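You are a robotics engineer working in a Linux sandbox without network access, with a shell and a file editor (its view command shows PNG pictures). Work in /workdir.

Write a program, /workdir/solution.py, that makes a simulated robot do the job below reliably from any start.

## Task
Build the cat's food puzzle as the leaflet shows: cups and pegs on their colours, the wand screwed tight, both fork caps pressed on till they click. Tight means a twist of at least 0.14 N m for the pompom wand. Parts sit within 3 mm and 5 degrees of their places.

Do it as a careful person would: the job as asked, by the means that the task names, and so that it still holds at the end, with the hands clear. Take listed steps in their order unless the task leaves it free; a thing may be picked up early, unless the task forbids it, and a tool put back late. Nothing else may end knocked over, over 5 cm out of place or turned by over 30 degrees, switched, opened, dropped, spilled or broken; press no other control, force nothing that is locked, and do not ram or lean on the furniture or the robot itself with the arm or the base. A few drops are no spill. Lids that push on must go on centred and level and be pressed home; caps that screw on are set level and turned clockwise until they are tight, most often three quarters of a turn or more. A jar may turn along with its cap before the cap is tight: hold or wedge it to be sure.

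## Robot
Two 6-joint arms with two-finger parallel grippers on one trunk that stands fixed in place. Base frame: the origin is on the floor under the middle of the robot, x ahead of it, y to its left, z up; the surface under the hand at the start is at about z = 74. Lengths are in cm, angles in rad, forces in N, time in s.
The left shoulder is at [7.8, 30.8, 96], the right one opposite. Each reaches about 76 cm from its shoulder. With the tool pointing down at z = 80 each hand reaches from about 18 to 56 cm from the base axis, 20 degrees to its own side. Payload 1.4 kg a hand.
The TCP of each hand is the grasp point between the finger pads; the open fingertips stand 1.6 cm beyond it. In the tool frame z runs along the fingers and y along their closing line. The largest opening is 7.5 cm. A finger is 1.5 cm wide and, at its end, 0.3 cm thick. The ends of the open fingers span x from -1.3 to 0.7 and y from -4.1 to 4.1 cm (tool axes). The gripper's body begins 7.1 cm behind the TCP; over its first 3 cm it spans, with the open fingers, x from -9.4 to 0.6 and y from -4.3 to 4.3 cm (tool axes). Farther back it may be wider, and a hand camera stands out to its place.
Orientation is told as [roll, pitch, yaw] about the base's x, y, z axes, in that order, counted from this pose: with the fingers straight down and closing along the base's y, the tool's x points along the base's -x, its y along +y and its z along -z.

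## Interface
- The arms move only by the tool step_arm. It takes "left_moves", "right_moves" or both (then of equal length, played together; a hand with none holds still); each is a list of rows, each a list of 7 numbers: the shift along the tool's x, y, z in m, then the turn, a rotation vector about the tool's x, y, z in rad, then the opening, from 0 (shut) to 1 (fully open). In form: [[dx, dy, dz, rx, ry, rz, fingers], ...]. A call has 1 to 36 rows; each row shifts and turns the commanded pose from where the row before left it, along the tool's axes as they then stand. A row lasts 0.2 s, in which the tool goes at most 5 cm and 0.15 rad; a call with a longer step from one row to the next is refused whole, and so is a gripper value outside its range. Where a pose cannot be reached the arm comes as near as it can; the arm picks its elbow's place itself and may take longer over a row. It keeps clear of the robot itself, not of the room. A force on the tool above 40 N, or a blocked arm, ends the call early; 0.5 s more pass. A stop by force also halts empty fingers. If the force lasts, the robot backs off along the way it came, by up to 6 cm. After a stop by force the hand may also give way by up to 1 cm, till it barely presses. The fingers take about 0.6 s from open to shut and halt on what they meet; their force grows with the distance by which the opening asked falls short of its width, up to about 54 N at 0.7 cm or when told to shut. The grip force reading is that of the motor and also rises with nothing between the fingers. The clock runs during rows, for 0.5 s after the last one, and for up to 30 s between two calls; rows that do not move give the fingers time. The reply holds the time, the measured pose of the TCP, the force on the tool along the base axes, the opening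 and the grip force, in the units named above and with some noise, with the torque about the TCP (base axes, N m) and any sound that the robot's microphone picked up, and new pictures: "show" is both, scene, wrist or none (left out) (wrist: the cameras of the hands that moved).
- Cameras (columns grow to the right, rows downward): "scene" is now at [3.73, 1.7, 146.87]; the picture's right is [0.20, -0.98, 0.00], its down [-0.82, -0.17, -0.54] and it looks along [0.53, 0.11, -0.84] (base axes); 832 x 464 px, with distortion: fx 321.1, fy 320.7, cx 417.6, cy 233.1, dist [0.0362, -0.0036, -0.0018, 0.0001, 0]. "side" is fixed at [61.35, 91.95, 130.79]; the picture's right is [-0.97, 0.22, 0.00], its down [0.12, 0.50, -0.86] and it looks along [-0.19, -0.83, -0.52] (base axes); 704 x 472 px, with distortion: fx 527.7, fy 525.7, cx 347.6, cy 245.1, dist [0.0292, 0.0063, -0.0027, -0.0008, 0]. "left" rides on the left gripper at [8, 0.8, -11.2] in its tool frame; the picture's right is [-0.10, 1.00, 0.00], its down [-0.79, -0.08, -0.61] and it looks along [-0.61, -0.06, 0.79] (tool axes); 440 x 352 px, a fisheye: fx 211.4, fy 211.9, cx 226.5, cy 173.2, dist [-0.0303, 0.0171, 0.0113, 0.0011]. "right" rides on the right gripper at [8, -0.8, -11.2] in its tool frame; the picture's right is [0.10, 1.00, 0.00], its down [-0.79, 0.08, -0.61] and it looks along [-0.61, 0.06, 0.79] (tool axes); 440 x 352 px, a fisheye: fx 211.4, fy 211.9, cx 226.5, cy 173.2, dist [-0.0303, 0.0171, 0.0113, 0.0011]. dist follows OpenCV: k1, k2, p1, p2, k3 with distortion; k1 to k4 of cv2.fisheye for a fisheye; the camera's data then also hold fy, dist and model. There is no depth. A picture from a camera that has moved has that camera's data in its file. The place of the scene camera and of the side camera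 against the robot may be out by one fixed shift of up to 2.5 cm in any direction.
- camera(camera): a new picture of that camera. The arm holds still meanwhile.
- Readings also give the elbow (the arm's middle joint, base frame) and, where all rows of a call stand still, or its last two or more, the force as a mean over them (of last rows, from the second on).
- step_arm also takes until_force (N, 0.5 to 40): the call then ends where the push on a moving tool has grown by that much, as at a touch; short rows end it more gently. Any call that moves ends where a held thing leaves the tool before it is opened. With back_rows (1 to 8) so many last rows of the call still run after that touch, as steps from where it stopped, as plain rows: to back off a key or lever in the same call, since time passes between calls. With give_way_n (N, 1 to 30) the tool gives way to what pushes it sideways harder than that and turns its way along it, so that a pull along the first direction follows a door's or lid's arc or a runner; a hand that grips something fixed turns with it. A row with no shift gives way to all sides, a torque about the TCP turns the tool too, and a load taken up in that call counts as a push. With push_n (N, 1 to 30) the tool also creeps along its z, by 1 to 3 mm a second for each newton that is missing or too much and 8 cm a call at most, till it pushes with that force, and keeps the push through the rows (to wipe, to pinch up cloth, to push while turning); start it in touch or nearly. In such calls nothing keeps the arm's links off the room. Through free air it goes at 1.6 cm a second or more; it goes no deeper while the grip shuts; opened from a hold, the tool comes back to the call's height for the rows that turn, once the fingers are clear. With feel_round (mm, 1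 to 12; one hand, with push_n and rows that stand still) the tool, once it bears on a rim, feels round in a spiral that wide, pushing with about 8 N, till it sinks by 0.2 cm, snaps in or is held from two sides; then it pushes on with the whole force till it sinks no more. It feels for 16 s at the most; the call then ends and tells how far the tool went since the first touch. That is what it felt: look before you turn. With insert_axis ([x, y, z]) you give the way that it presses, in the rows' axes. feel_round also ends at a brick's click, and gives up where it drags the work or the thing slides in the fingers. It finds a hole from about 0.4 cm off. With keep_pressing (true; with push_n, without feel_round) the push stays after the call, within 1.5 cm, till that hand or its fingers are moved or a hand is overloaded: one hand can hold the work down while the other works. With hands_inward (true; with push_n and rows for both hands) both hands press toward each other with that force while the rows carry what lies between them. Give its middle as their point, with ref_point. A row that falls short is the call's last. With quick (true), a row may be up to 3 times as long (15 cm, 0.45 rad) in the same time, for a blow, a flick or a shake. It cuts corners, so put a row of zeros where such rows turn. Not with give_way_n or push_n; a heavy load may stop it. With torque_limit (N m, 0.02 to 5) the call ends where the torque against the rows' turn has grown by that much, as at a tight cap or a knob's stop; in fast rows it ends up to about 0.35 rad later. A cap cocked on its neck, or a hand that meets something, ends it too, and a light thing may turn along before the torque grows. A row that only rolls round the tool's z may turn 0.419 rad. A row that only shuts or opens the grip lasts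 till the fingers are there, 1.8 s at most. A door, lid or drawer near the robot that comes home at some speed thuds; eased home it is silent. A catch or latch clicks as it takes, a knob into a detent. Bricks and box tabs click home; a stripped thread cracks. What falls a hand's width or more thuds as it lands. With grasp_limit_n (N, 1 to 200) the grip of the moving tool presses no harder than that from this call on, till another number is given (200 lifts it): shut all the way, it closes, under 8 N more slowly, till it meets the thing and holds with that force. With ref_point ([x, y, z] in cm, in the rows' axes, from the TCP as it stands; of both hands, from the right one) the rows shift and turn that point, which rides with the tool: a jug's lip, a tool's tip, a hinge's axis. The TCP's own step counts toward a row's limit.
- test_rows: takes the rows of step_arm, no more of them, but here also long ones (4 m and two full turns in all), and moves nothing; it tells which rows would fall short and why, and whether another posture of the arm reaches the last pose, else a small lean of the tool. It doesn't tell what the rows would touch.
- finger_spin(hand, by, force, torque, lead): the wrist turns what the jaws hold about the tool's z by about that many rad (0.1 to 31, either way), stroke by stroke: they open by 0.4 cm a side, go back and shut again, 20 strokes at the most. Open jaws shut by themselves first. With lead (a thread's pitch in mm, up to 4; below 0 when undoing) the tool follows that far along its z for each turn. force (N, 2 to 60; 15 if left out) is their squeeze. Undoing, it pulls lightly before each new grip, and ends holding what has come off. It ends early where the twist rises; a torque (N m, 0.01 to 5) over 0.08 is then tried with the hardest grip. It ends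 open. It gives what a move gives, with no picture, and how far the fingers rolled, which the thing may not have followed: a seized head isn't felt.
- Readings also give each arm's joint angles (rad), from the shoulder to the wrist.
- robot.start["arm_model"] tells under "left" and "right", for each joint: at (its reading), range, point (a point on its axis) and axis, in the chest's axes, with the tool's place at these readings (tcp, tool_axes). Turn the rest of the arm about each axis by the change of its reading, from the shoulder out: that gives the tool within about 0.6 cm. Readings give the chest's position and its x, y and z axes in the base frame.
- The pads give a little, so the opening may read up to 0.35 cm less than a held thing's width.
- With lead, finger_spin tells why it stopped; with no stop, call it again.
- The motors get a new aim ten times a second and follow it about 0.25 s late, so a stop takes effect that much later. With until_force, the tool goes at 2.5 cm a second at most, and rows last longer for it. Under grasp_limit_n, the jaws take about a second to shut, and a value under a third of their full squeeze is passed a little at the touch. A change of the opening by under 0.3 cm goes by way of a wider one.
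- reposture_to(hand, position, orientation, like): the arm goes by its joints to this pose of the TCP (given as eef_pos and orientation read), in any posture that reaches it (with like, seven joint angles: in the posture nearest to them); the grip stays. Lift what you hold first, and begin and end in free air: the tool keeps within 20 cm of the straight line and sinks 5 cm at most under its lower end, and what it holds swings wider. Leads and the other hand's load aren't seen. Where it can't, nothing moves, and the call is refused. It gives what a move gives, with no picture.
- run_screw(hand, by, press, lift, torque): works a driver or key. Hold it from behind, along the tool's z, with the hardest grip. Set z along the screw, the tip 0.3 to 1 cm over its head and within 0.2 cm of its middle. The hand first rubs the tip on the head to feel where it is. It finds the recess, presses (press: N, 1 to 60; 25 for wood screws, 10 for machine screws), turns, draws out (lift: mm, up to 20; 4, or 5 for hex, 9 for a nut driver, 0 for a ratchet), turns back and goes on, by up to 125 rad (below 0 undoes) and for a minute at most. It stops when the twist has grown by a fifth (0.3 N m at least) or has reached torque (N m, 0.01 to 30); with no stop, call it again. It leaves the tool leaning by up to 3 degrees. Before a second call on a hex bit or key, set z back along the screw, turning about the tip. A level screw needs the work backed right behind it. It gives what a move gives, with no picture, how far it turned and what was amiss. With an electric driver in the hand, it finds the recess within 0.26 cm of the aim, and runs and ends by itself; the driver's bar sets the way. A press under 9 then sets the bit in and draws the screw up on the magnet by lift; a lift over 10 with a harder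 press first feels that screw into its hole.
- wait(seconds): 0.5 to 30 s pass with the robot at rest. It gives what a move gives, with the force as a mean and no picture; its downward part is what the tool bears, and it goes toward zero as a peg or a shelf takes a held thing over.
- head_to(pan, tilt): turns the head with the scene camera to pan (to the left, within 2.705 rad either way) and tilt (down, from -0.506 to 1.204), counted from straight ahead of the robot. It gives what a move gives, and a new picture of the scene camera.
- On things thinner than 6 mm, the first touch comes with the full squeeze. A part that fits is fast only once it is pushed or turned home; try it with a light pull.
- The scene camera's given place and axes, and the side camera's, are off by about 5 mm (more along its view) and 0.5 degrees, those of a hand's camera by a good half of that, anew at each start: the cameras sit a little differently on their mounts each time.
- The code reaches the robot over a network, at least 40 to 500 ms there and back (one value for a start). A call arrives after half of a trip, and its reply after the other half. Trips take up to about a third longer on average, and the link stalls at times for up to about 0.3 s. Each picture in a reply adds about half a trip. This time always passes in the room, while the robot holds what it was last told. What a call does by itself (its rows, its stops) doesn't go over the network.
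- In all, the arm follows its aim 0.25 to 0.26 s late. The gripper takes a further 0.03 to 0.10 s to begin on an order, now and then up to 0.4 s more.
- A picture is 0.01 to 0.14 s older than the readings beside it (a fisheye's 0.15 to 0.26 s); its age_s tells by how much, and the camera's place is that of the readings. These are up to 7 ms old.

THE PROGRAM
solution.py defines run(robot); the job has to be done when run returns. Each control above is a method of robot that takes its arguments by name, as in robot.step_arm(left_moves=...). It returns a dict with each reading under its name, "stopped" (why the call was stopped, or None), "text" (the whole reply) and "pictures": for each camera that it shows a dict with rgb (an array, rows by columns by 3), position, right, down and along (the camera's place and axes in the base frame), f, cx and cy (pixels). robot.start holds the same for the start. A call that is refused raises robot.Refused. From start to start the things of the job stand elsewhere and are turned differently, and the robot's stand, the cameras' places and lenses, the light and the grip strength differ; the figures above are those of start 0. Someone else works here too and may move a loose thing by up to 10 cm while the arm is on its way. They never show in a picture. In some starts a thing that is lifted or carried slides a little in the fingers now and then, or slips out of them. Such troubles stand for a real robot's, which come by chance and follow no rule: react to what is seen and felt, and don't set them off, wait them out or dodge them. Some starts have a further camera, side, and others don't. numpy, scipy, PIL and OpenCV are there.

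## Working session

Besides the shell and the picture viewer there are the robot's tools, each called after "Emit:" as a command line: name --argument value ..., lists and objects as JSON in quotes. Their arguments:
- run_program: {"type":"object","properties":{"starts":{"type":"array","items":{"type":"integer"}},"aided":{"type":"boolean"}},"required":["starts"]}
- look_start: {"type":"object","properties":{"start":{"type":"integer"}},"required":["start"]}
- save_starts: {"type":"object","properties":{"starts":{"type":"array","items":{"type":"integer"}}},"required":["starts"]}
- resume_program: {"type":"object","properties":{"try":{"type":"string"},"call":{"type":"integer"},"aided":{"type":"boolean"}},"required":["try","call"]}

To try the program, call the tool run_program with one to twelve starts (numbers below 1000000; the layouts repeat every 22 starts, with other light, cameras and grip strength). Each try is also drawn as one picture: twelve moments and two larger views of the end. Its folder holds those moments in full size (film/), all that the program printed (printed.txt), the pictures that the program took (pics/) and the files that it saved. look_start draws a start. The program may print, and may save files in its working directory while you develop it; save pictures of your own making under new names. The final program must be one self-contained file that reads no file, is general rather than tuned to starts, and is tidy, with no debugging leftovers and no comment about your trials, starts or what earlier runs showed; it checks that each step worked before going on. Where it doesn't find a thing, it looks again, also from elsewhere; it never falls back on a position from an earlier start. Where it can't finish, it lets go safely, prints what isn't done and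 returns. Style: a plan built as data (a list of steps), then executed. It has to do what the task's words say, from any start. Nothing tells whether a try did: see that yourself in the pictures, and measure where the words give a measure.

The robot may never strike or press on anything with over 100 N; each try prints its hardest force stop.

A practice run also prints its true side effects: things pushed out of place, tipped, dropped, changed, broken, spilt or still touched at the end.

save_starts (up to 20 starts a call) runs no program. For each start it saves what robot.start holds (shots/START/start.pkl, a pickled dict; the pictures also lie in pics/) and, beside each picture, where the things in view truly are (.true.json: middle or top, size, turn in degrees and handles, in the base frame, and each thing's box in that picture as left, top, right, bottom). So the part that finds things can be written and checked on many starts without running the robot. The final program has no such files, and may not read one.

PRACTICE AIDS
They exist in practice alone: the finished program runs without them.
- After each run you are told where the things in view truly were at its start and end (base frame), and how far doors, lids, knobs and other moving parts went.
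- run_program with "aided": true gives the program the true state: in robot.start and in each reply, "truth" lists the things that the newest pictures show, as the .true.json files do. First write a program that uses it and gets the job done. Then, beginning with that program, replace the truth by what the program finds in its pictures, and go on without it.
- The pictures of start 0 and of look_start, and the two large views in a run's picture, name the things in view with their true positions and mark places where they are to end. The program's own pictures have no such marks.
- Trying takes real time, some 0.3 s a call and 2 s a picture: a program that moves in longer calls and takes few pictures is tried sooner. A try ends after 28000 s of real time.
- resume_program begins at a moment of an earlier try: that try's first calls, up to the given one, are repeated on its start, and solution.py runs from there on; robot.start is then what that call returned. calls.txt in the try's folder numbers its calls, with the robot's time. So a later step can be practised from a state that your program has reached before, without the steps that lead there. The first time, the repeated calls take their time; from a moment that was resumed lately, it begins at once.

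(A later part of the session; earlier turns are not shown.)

View /workdir/v/a.png

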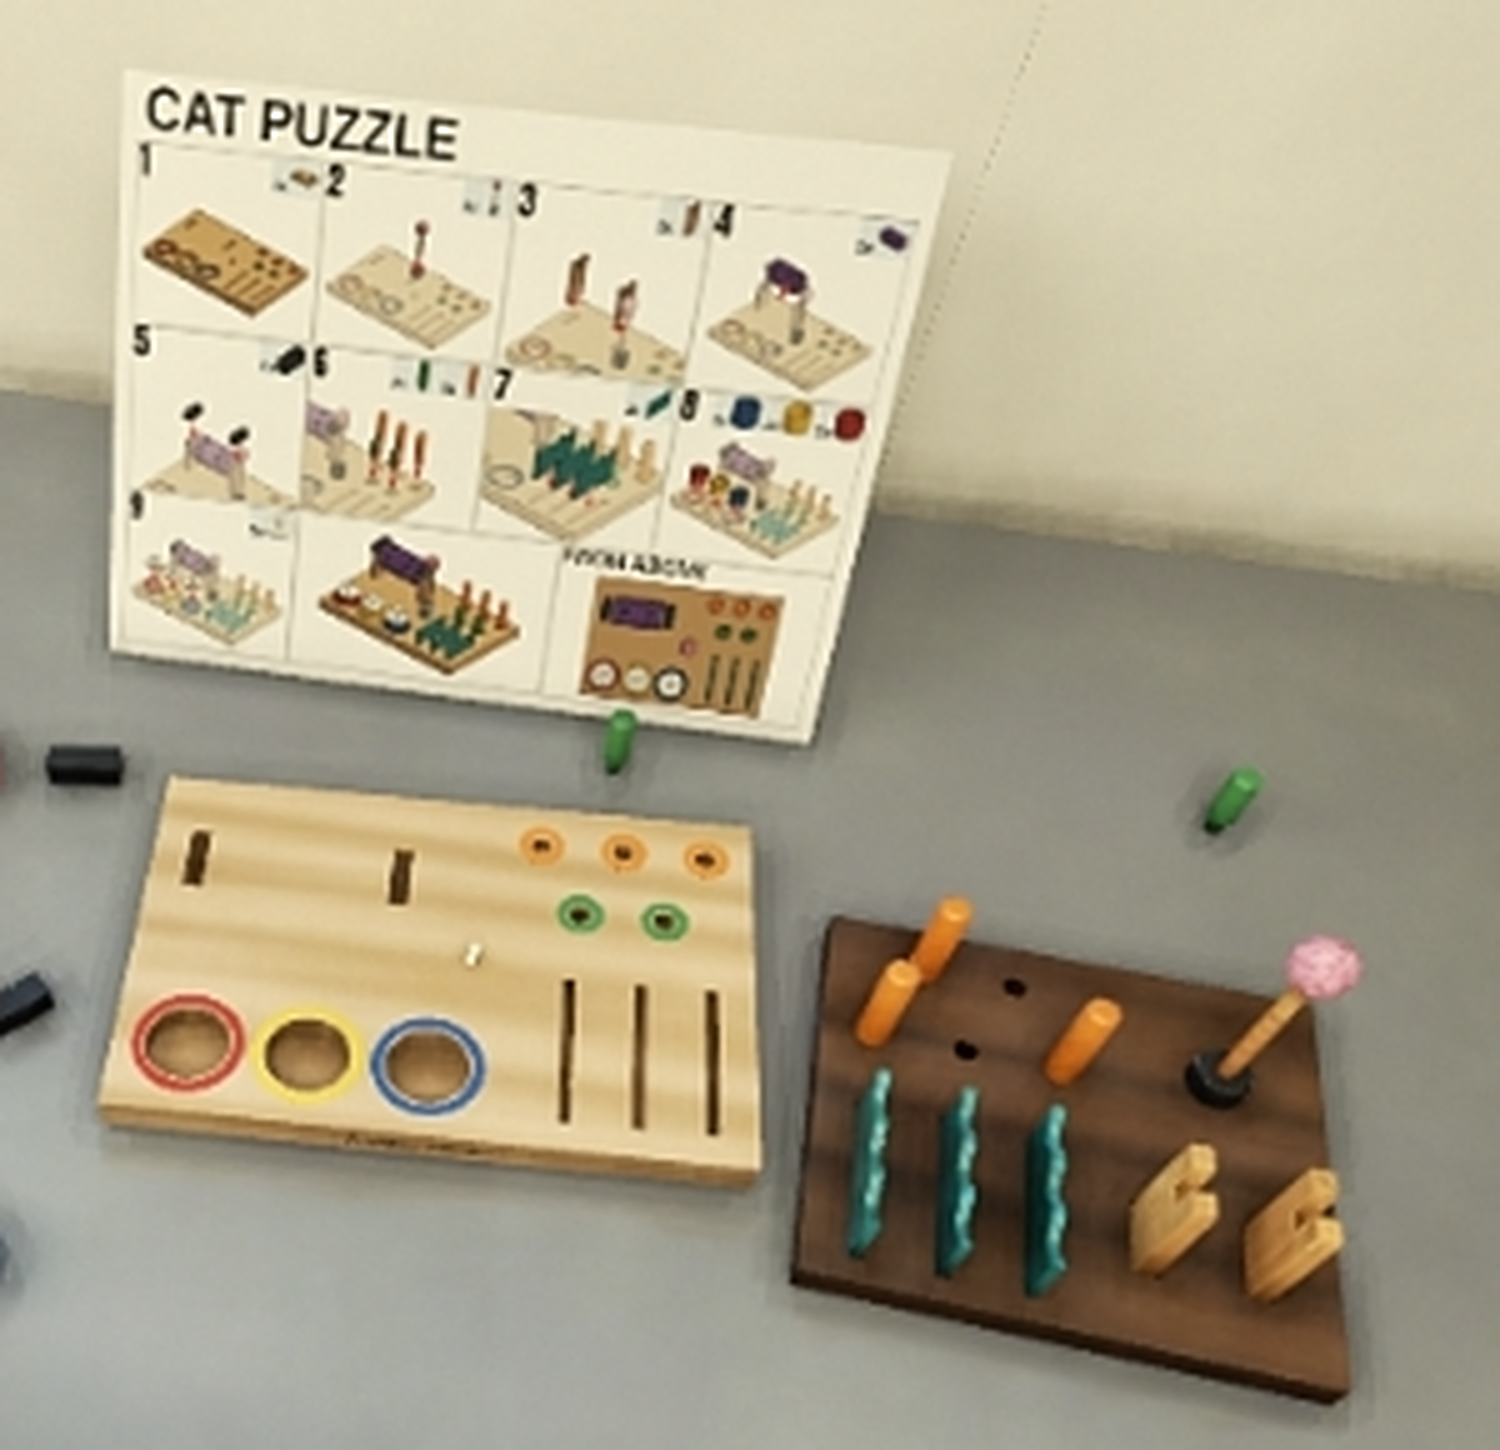

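View /workdir/v/m0.png

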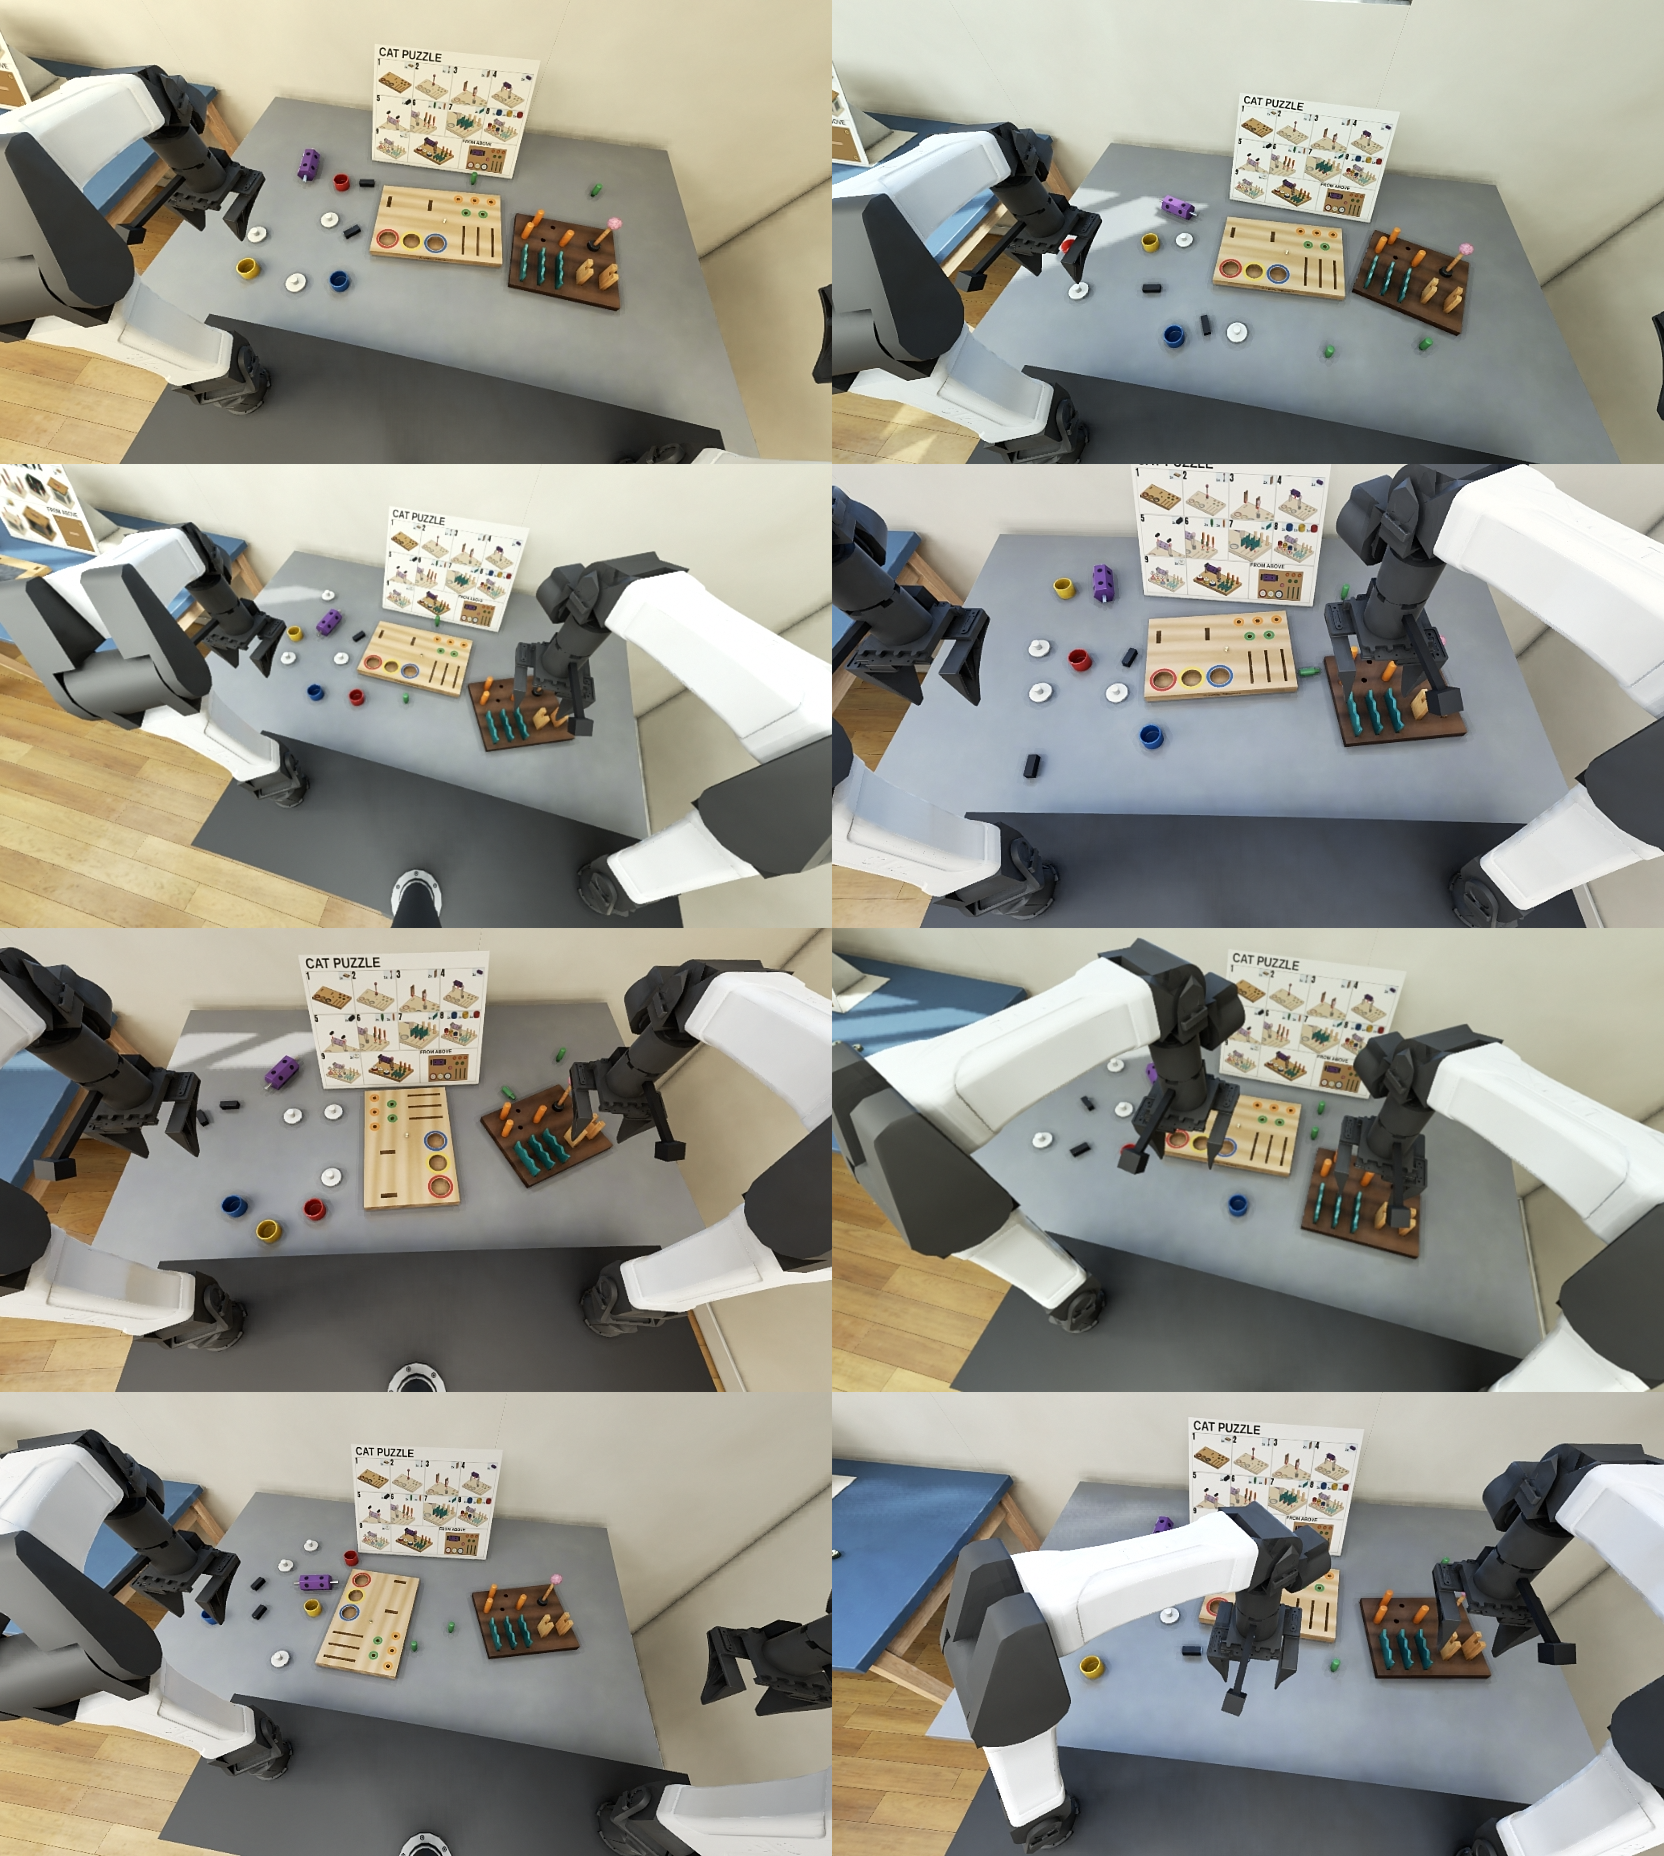

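View /workdir/v/m1.png

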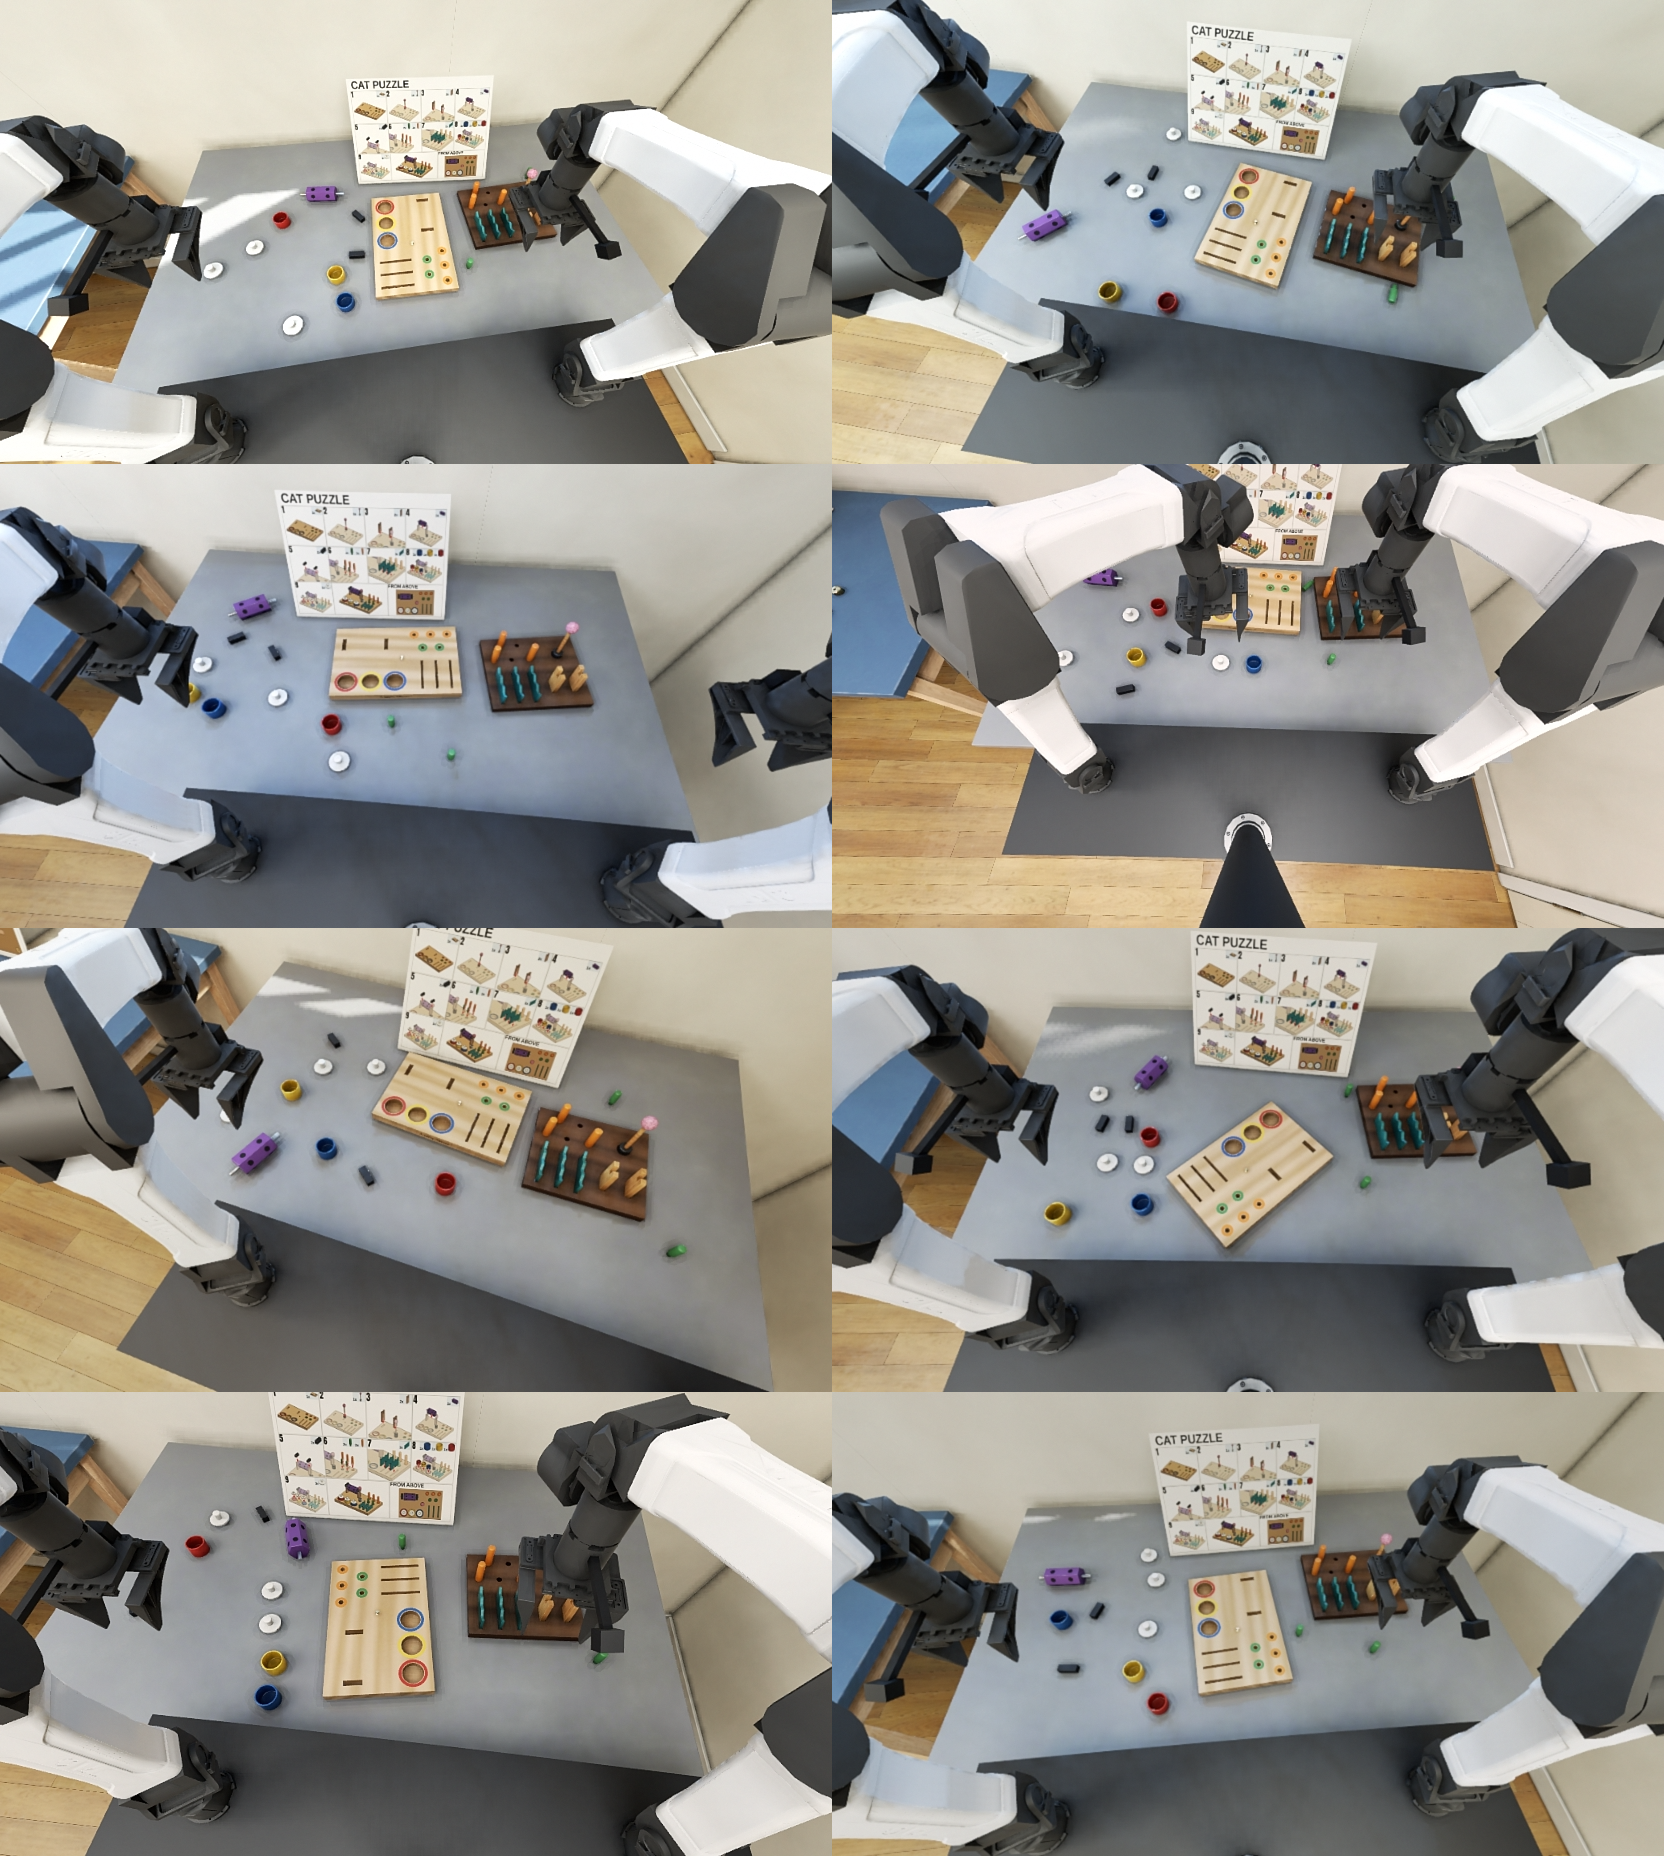

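Emit:
save_starts --starts '[20,21,22,23,24,25]'

```text
shots/20: start.pkl, pics/000_scene.true.json, pics/000_right.true.json, pics/000_left.true.json, pics/000_side.true.json
shots/21: start.pkl, pics/000_scene.true.json, pics/000_right.true.json, pics/000_left.true.json, pics/000_side.true.json
shots/22: start.pkl, pics/000_scene.true.json, pics/000_right.true.json, pics/000_left.true.json, pics/000_side.true.json
shots/23: start.pkl, pics/000_scene.true.json, pics/000_right.true.json, pics/000_left.true.json, pics/000_side.true.json
shots/24: start.pkl, pics/000_scene.true.json, pics/000_right.true.json, pics/000_left.true.json, pics/000_side.true.json
shots/25: start.pkl, pics/000_scene.true.json, pics/000_right.true.json, pics/000_left.true.json, pics/000_side.true.json
```

```bash
cd /workdir; cat > truth.py <<'E'
import json,glob
def truth(s):
    out={}
    for f in sorted(glob.glob(f'shots/{s}/pics/*.true.json')):
        for t in json.load(open(f))['things']:
            out[(t['name'],tuple(t['centre']))]=t
    return list(out.values())
E
python3 -c "
from truth import *
import collections
names=collections.Counter()
for s in range(26):
    T=truth(s)
    for t in T: names[t['name']]+=1
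    b=[t for t in T if t['name']=='puzzle board'][0]
    print(s,'board',b['centre'],b['yaw'],b['foot_top_z'],'| pegs',[(t['centre'],t['tilt']) for t in T if t['name']=='short peg'], '| fence',[(t['centre'][:2],t['yaw']) for t in T if t['name']=='wavy fence'][:1])
print(names)
seen=set()
for s in range(26):
    for t in truth(s):
        k=(t['name'],tuple(t['size']))
        if k not in seen: seen.add(k); print(s,t)
"
```

```text
0 board [52.2, 6.0, 75.6] -84.0 [74.0, 77.3] | pegs [([69.2, -1.2, 76.2], 0), ([71.7, -34.4, 76.2], 0)] | fence [([44.3, -15.7], -92.0)]
1 board [55.0, 1.3, 75.6] -88.0 [74.0, 77.3] | pegs [([36.4, -31.8, 76.2], 0), ([31.1, -11.6, 76.2], 0)] | fence [([52.5, -21.3], -108.0)]
2 board [54.5, 17.0, 75.6] -90.0 [74.0, 77.3] | pegs [([38.4, 15.6, 76.2], 0), ([70.5, 14.2, 76.2], 0)] | fence [([35.8, -9.5], -66.0)]
3 board [54.1, 8.1, 75.6] -84.0 [74.0, 77.3] | pegs [([72.4, -21.4, 76.2], 0), ([50.1, -11.8, 74.8], 90)] | fence [([38.4, -19.7], -83.0)]
4 board [44.4, 0.6, 75.6] 2.0 [74.0, 77.3] | pegs [([71.1, -42.3, 76.2], 0), ([59.5, -26.5, 74.8], 90)] | fence [([38.4, -26.6], -66.0)]
5 board [54.2, 19.3, 75.6] -88.0 [74.0, 77.3] | pegs [([57.1, -1.0, 76.2], 0), ([65.7, -1.4, 76.2], 0)] | fence [([38.1, -4.8], -91.0)]
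6 board [44.8, 22.8, 75.6] 179.0 [74.0, 77.3] | pegs [([45.0, 0.5, 76.2], 0), ([37.7, 9.5, 76.2], 0)] | fence [([44.3, -11.2], -74.0)]
7 board [59.7, 1.7, 75.6] -94.0 [74.0, 77.3] | pegs [([41.2, -13.4, 76.2], 0), ([74.1, -41.7, 76.2], 0)] | fence [([46.1, -24.5], -83.0)]
8 board [46.9, -5.7, 75.6] 179.0 [74.0, 77.3] | pegs [([37.1, -20.2, 76.2], 0), ([67.1, -47.4, 76.2], 0)] | fence [([47.9, -25.8], -88.0)]
9 board [47.0, 5.7, 75.6] 170.0 [74.0, 77.3] | pegs [([32.6, -28.3, 74.8], 90), ([59.9, -43.0, 76.2], 0)] | fence [([44.0, -12.9], -99.0)]
10 board [54.2, 10.9, 75.6] -84.0 [74.0, 77.3] | pegs [([36.5, 9.9, 76.2], 0), ([29.5, -4.1, 76.2], 0)] | fence [([47.9, -15.4], -82.0)]
11 board [58.1, 2.8, 75.6] -93.0 [74.0, 77.3] | pegs [([64.2, -16.0, 74.8], 90), ([38.3, -20.8, 76.2], 0)] | fence [([51.3, -21.3], -86.0)]
12 board [57.2, 11.6, 75.6] -95.0 [74.0, 77.3] | pegs [([70.5, -23.8, 76.2], 0), ([36.8, -37.2, 76.2], 0)] | fence [([47.5, -10.5], -90.0)]
13 board [39.5, 0.3, 75.6] 132.0 [74.0, 77.3] | pegs [([61.9, -24.4, 76.2], 0), ([35.8, -25.0, 76.2], 0)] | fence [([48.8, -30.4], -87.0)]
14 board [42.2, 12.7, 75.6] 9.0 [74.0, 77.3] | pegs [([38.7, -31.9, 76.2], 0), ([64.0, 10.6, 76.2], 0)] | fence [([47.2, -8.3], -86.0)]
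15 board [45.5, -0.8, 75.6] -175.0 [74.0, 77.3] | pegs [([36.7, -33.1, 76.2], 0), ([42.7, -16.1, 76.2], 0)] | fence [([52.2, -23.4], -90.0)]
16 board [51.8, 6.9, 75.6] 5.0 [74.0, 77.3] | pegs [([68.0, -12.4, 76.2], 0), ([44.5, -39.5, 74.8], 90)] | fence [([43.0, -12.4], -109.0)]
17 board [42.7, 10.6, 75.6] -175.0 [74.0, 77.3] | pegs [([78.7, -11.4, 76.2], 0), ([41.8, -7.2, 76.2], 0)] | fence [([36.5, -14.2], -93.0)]
18 board [54.2, 5.7, 75.6] 89.0 [74.0, 77.3] | pegs [([39.2, -4.5, 76.2], 0), ([69.1, -2.1, 76.2], 0)] | fence [([47.5, -15.5], -90.0)]
19 board [43.4, -3.8, 75.6] 2.0 [74.0, 77.3] | pegs [([67.7, -7.3, 76.2], 0), ([66.9, -12.4, 76.2], 0)] | fence [([51.5, -22.3], -106.0)]
20 board [56.3, 17.4, 75.6] -88.0 [74.0, 77.3] | pegs [([35.4, -27.0, 76.2], 0), ([31.3, 2.3, 76.2], 0)] | fence [([47.6, -5.9], -90.0)]
21 board [56.6, 0.9, 75.6] -87.0 [74.0, 77.3] | pegs [([36.5, -39.2, 76.2], 0), ([66.7, -27.3, 76.2], 0)] | fence [([47.5, -20.5], -90.0)]
22 board [52.2, 6.0, 75.6] -84.0 [74.0, 77.3] | pegs [([69.2, -1.2, 76.2], 0), ([71.7, -34.4, 76.2], 0)] | fence [([44.3, -15.7], -92.0)]
23 board [55.0, 1.3, 75.6] -88.0 [74.0, 77.3] | pegs [([36.4, -31.8, 76.2], 0), ([31.1, -11.6, 76.2], 0)] | fence [([52.5, -21.3], -108.0)]
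24 board [54.5, 17.0, 75.6] -90.0 [74.0, 77.3] | pegs [([38.4, 15.6, 76.2], 0), ([70.5, 14.2, 76.2], 0)] | fence [([35.8, -9.5], -66.0)]
25 board [54.1, 8.1, 75.6] -84.0 [74.0, 77.3] | pegs [([72.4, -21.4, 76.2], 0), ([50.1, -11.8, 74.8], 90)] | fence [([38.5, -19.7], -83.0)]
Counter({'treat cup': 78, 'cup lid': 78, 'wavy fence': 78, 'tall peg': 78, 'short peg': 52, 'puzzle board': 26, 'drum fork': 26})
0 {'name': 'puzzle board', 'centre': [52.2, 6.0, 75.6], 'size': [32.0, 21.0, 3.3], 'yaw': -84.0, 'tilt': 0, 'foot_top_z': [74.0, 77.3], 'box': [227, 210, 376, 324]}
0 {'name': 'treat cup', 'centre': [60.4, 35.3, 75.5], 'size': [4.2, 4.2, 3.0], 'yaw': 18.0, 'tilt': 0, 'foot_top_z': [74.0, 77.0], 'box': [251, 354, 281, 389]}
0 {'name': 'cup lid', 'centre': [29.2, 35.7, 75.5], 'size': [4.5, 4.5, 3.0], 'yaw': 24.0, 'tilt': 0, 'foot_top_z': [74.0, 77.0], 'box': [456, 330, 486, 355]}
0 {'name': 'wavy fence', 'centre': [44.3, -15.7, 76.6], 'size': [0.6, 8.4, 4.4], 'yaw': -92.0, 'tilt': 0, 'foot_top_z': [74.4, 78.8], 'box': [296, 189, 333, 206]}
0 {'name': 'tall peg', 'centre': [57.2, -18.4, 77.9], 'size': [1.6, 1.6, 6.8], 'yaw': -92.0, 'tilt': 0, 'foot_top_z': [74.5, 81.3], 'box': [251, 181, 260, 206]}
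0 {'name': 'short peg', 'centre': [69.2, -1.2, 76.2], 'size': [1.6, 1.6, 4.5], 'yaw': -7.0, 'tilt': 0, 'foot_top_z': [74.0, 78.5], 'box': [197, 235, 208, 257]}
0 {'name': 'drum fork', 'centre': [43.9, -28.7, 78.1], 'size': [1.0, 3.6, 7.4], 'yaw': -92.0, 'tilt': 0, 'foot_top_z': [74.4, 81.8], 'box': [299, 157, 315, 179]}
```

```bash
cd /workdir; python3 -c "
from PIL import Image
ims=[Image.open(f'shots/{i}/pics/000_scene.png') for i in range(16,24)]
W=Image.new('RGB',(832*2,464*4))
for j,i in enumerate(ims): W.paste(i,((j%2)*832,(j//2)*464))
W.save(f'v/m2.png')
"
```

```text
(no output)
```

View /workdir/v/m2.png

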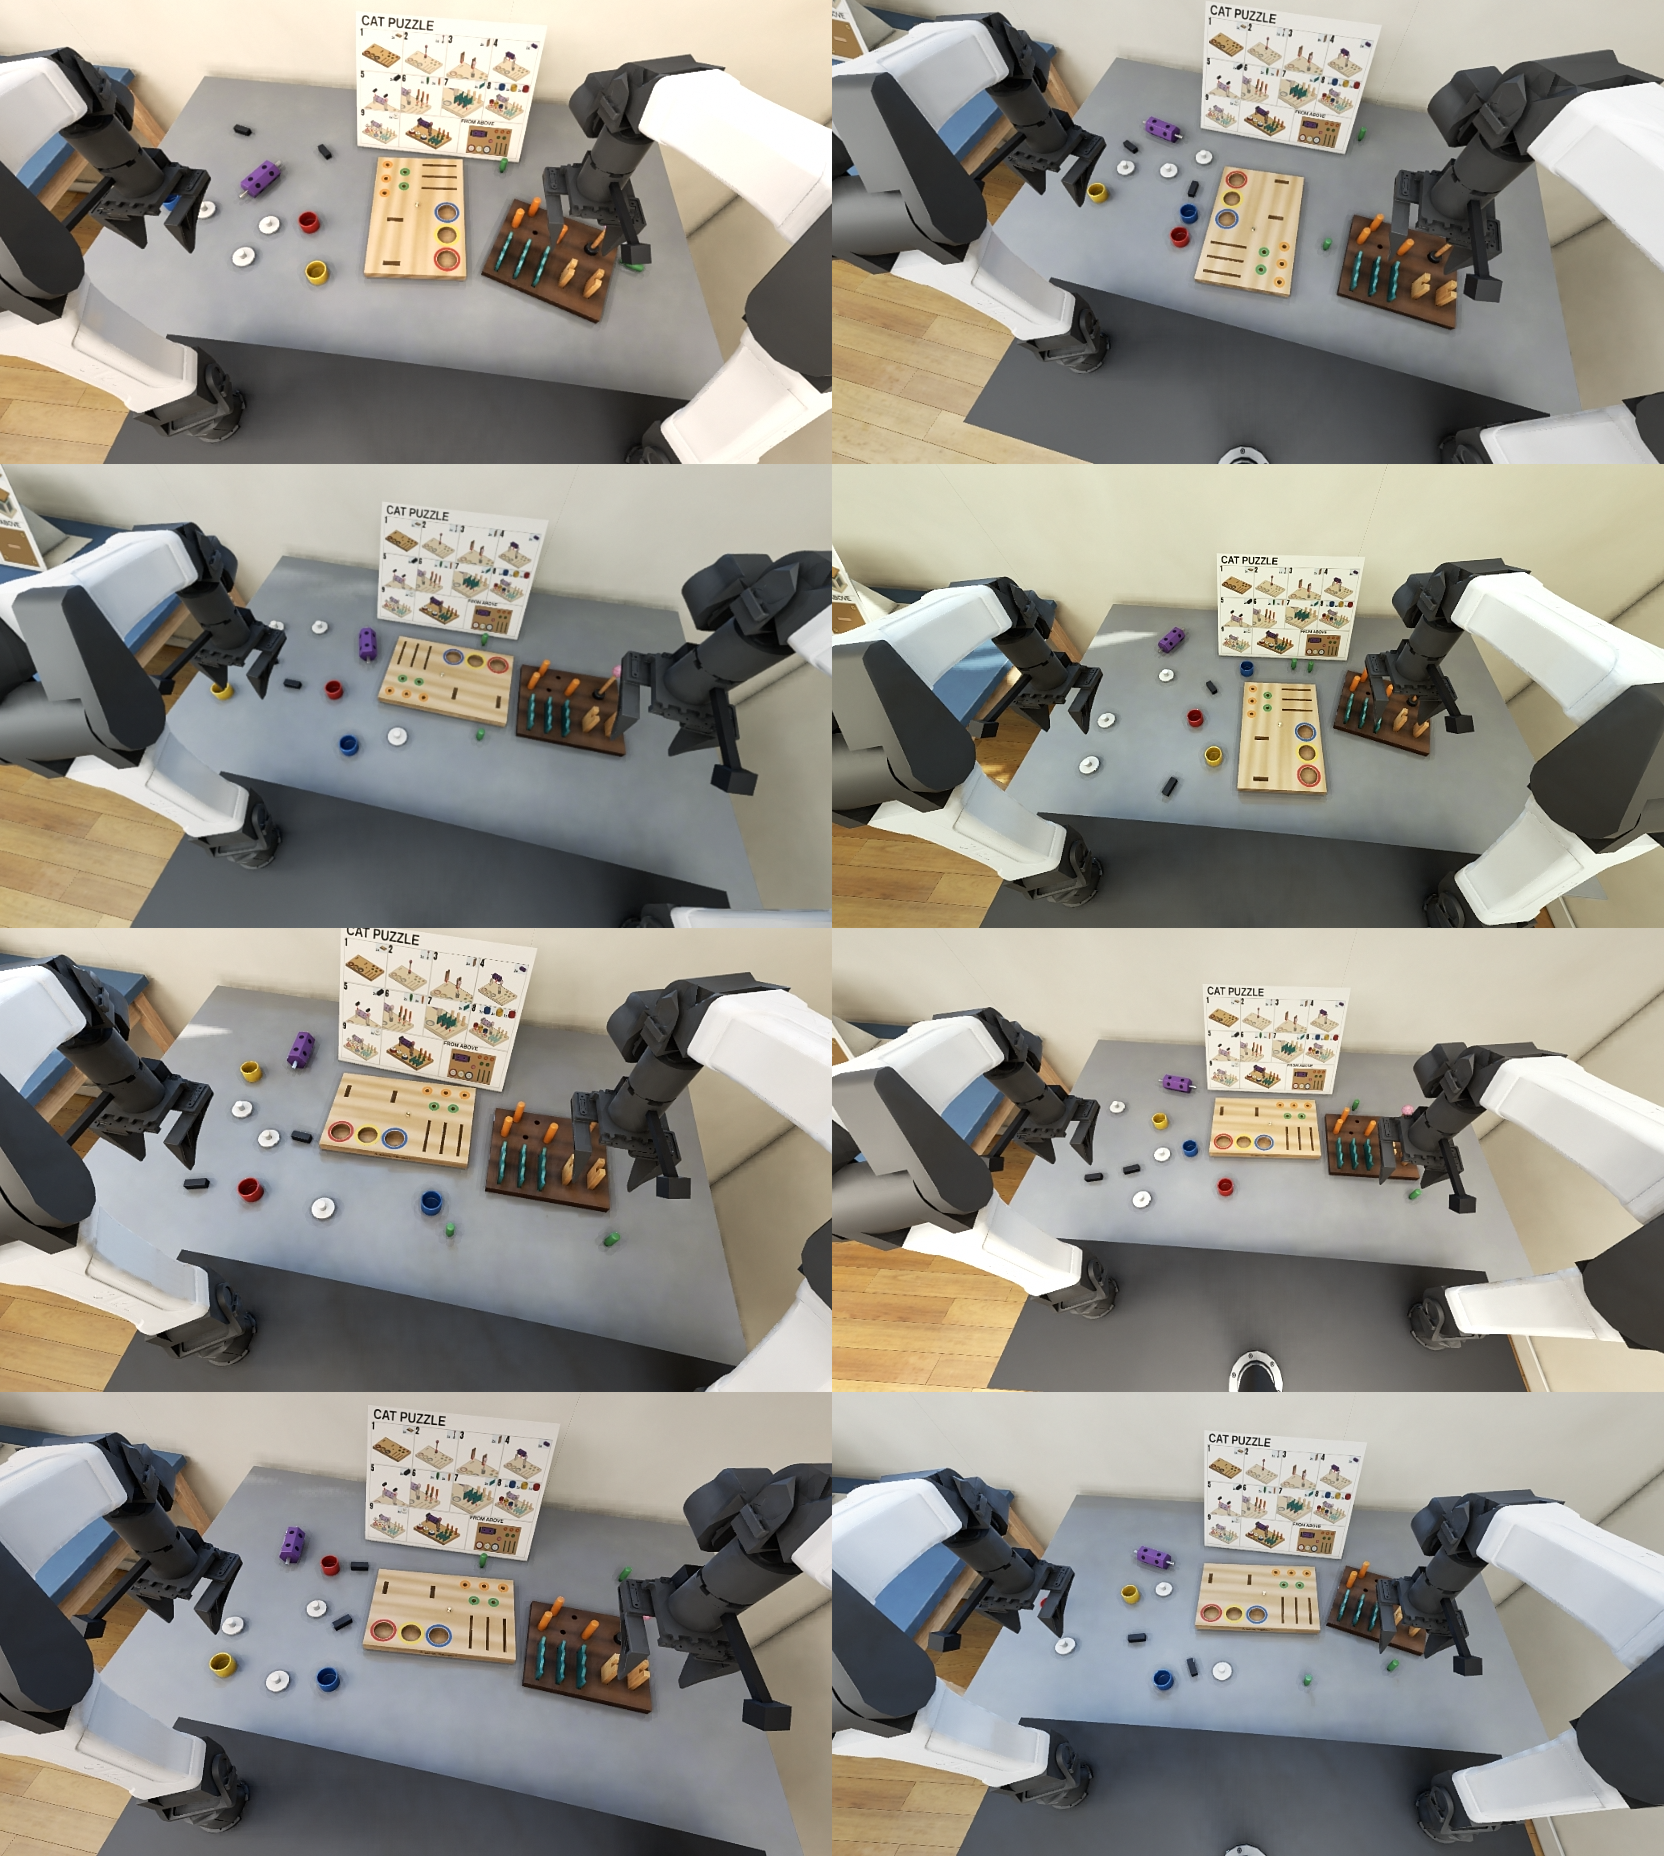

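```bash
cd /workdir; python3 -c "
import pickle, numpy as np
from scipy.spatial.transform import Rotation as R
np.set_printoptions(precision=3,suppress=True)
for s in (0,1,5,11):
  d=pickle.load(open(f'shots/{s}/start.pkl','rb'))
  print(s,d['chest position'],d['chest axes'],d['head pan, tilt'],d['scene']['position'],d['scene']['f'],d['left']['f'],d['left']['dist'],d['right']['f'],d['right']['dist'], d['left']['cx'],d['left']['cy'])
  for h in ('left','right'):
    m=d['arm_model'][h]
    P=np.array(m['point']);A=np.array(m['axis']);q=np.array(m['at']);t=np.array(m['tcp']);T=np.array(m['tool_axes']).T
    q0=np.array([0,0,0,np.pi/2,0,np.pi/2,0])
    for i in range(7):
        if i==2: continue
        r=R.from_rotvec(A[i]/np.linalg.norm(A[i])*(q0[i]-q[i])).as_matrix()
        t=P[i]+r@(t-P[i]);T=r@T
        for j in range(i+1,7): P[j]=P[i]+r@(P[j]-P[i]);A[j]=r@A[j]
    if s<2: print(h,np.c_[P,A],t,T,sep='\n')
    cam=d[h]; Rt=R.from_euler('xyz',d[h+'_orientation']).as_matrix()@np.diag([-1,1,-1])
    print(Rt.T@(cam['position']-d[h+'_eef_pos']),Rt.T@cam['right'],Rt.T@cam['down'],Rt.T@cam['along'])
"
python3 - <<'E'
import pickle,os
for s in range(26):
    d=pickle.load(open(f'/workdir/shots/{s}/start.pkl','rb'))
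    print(s,'side' in d,d['left_eef_pos'],d['right_eef_pos'],d['head pan, tilt'],d['scene']['position'],d['scene']['f'],d['left']['f'],d['left']['rgb'].shape)
E
```

```text
Traceback (most recent call last):
  File "<string>", line 7, in <module>
    print(s,d['chest position'],d['chest axes'],d['head pan, tilt'],d['scene']['position'],d['scene']['f'],d['left']['f'],d['left']['dist'],d['right']['f'],d['right']['dist'], d['left']['cx'],d['left']['cy'])
                                                                    ~^^^^^^^^^
KeyError: 'scene'
Traceback (most recent call last):
  File "<stdin>", line 4, in <module>
KeyError: 'scene'
```

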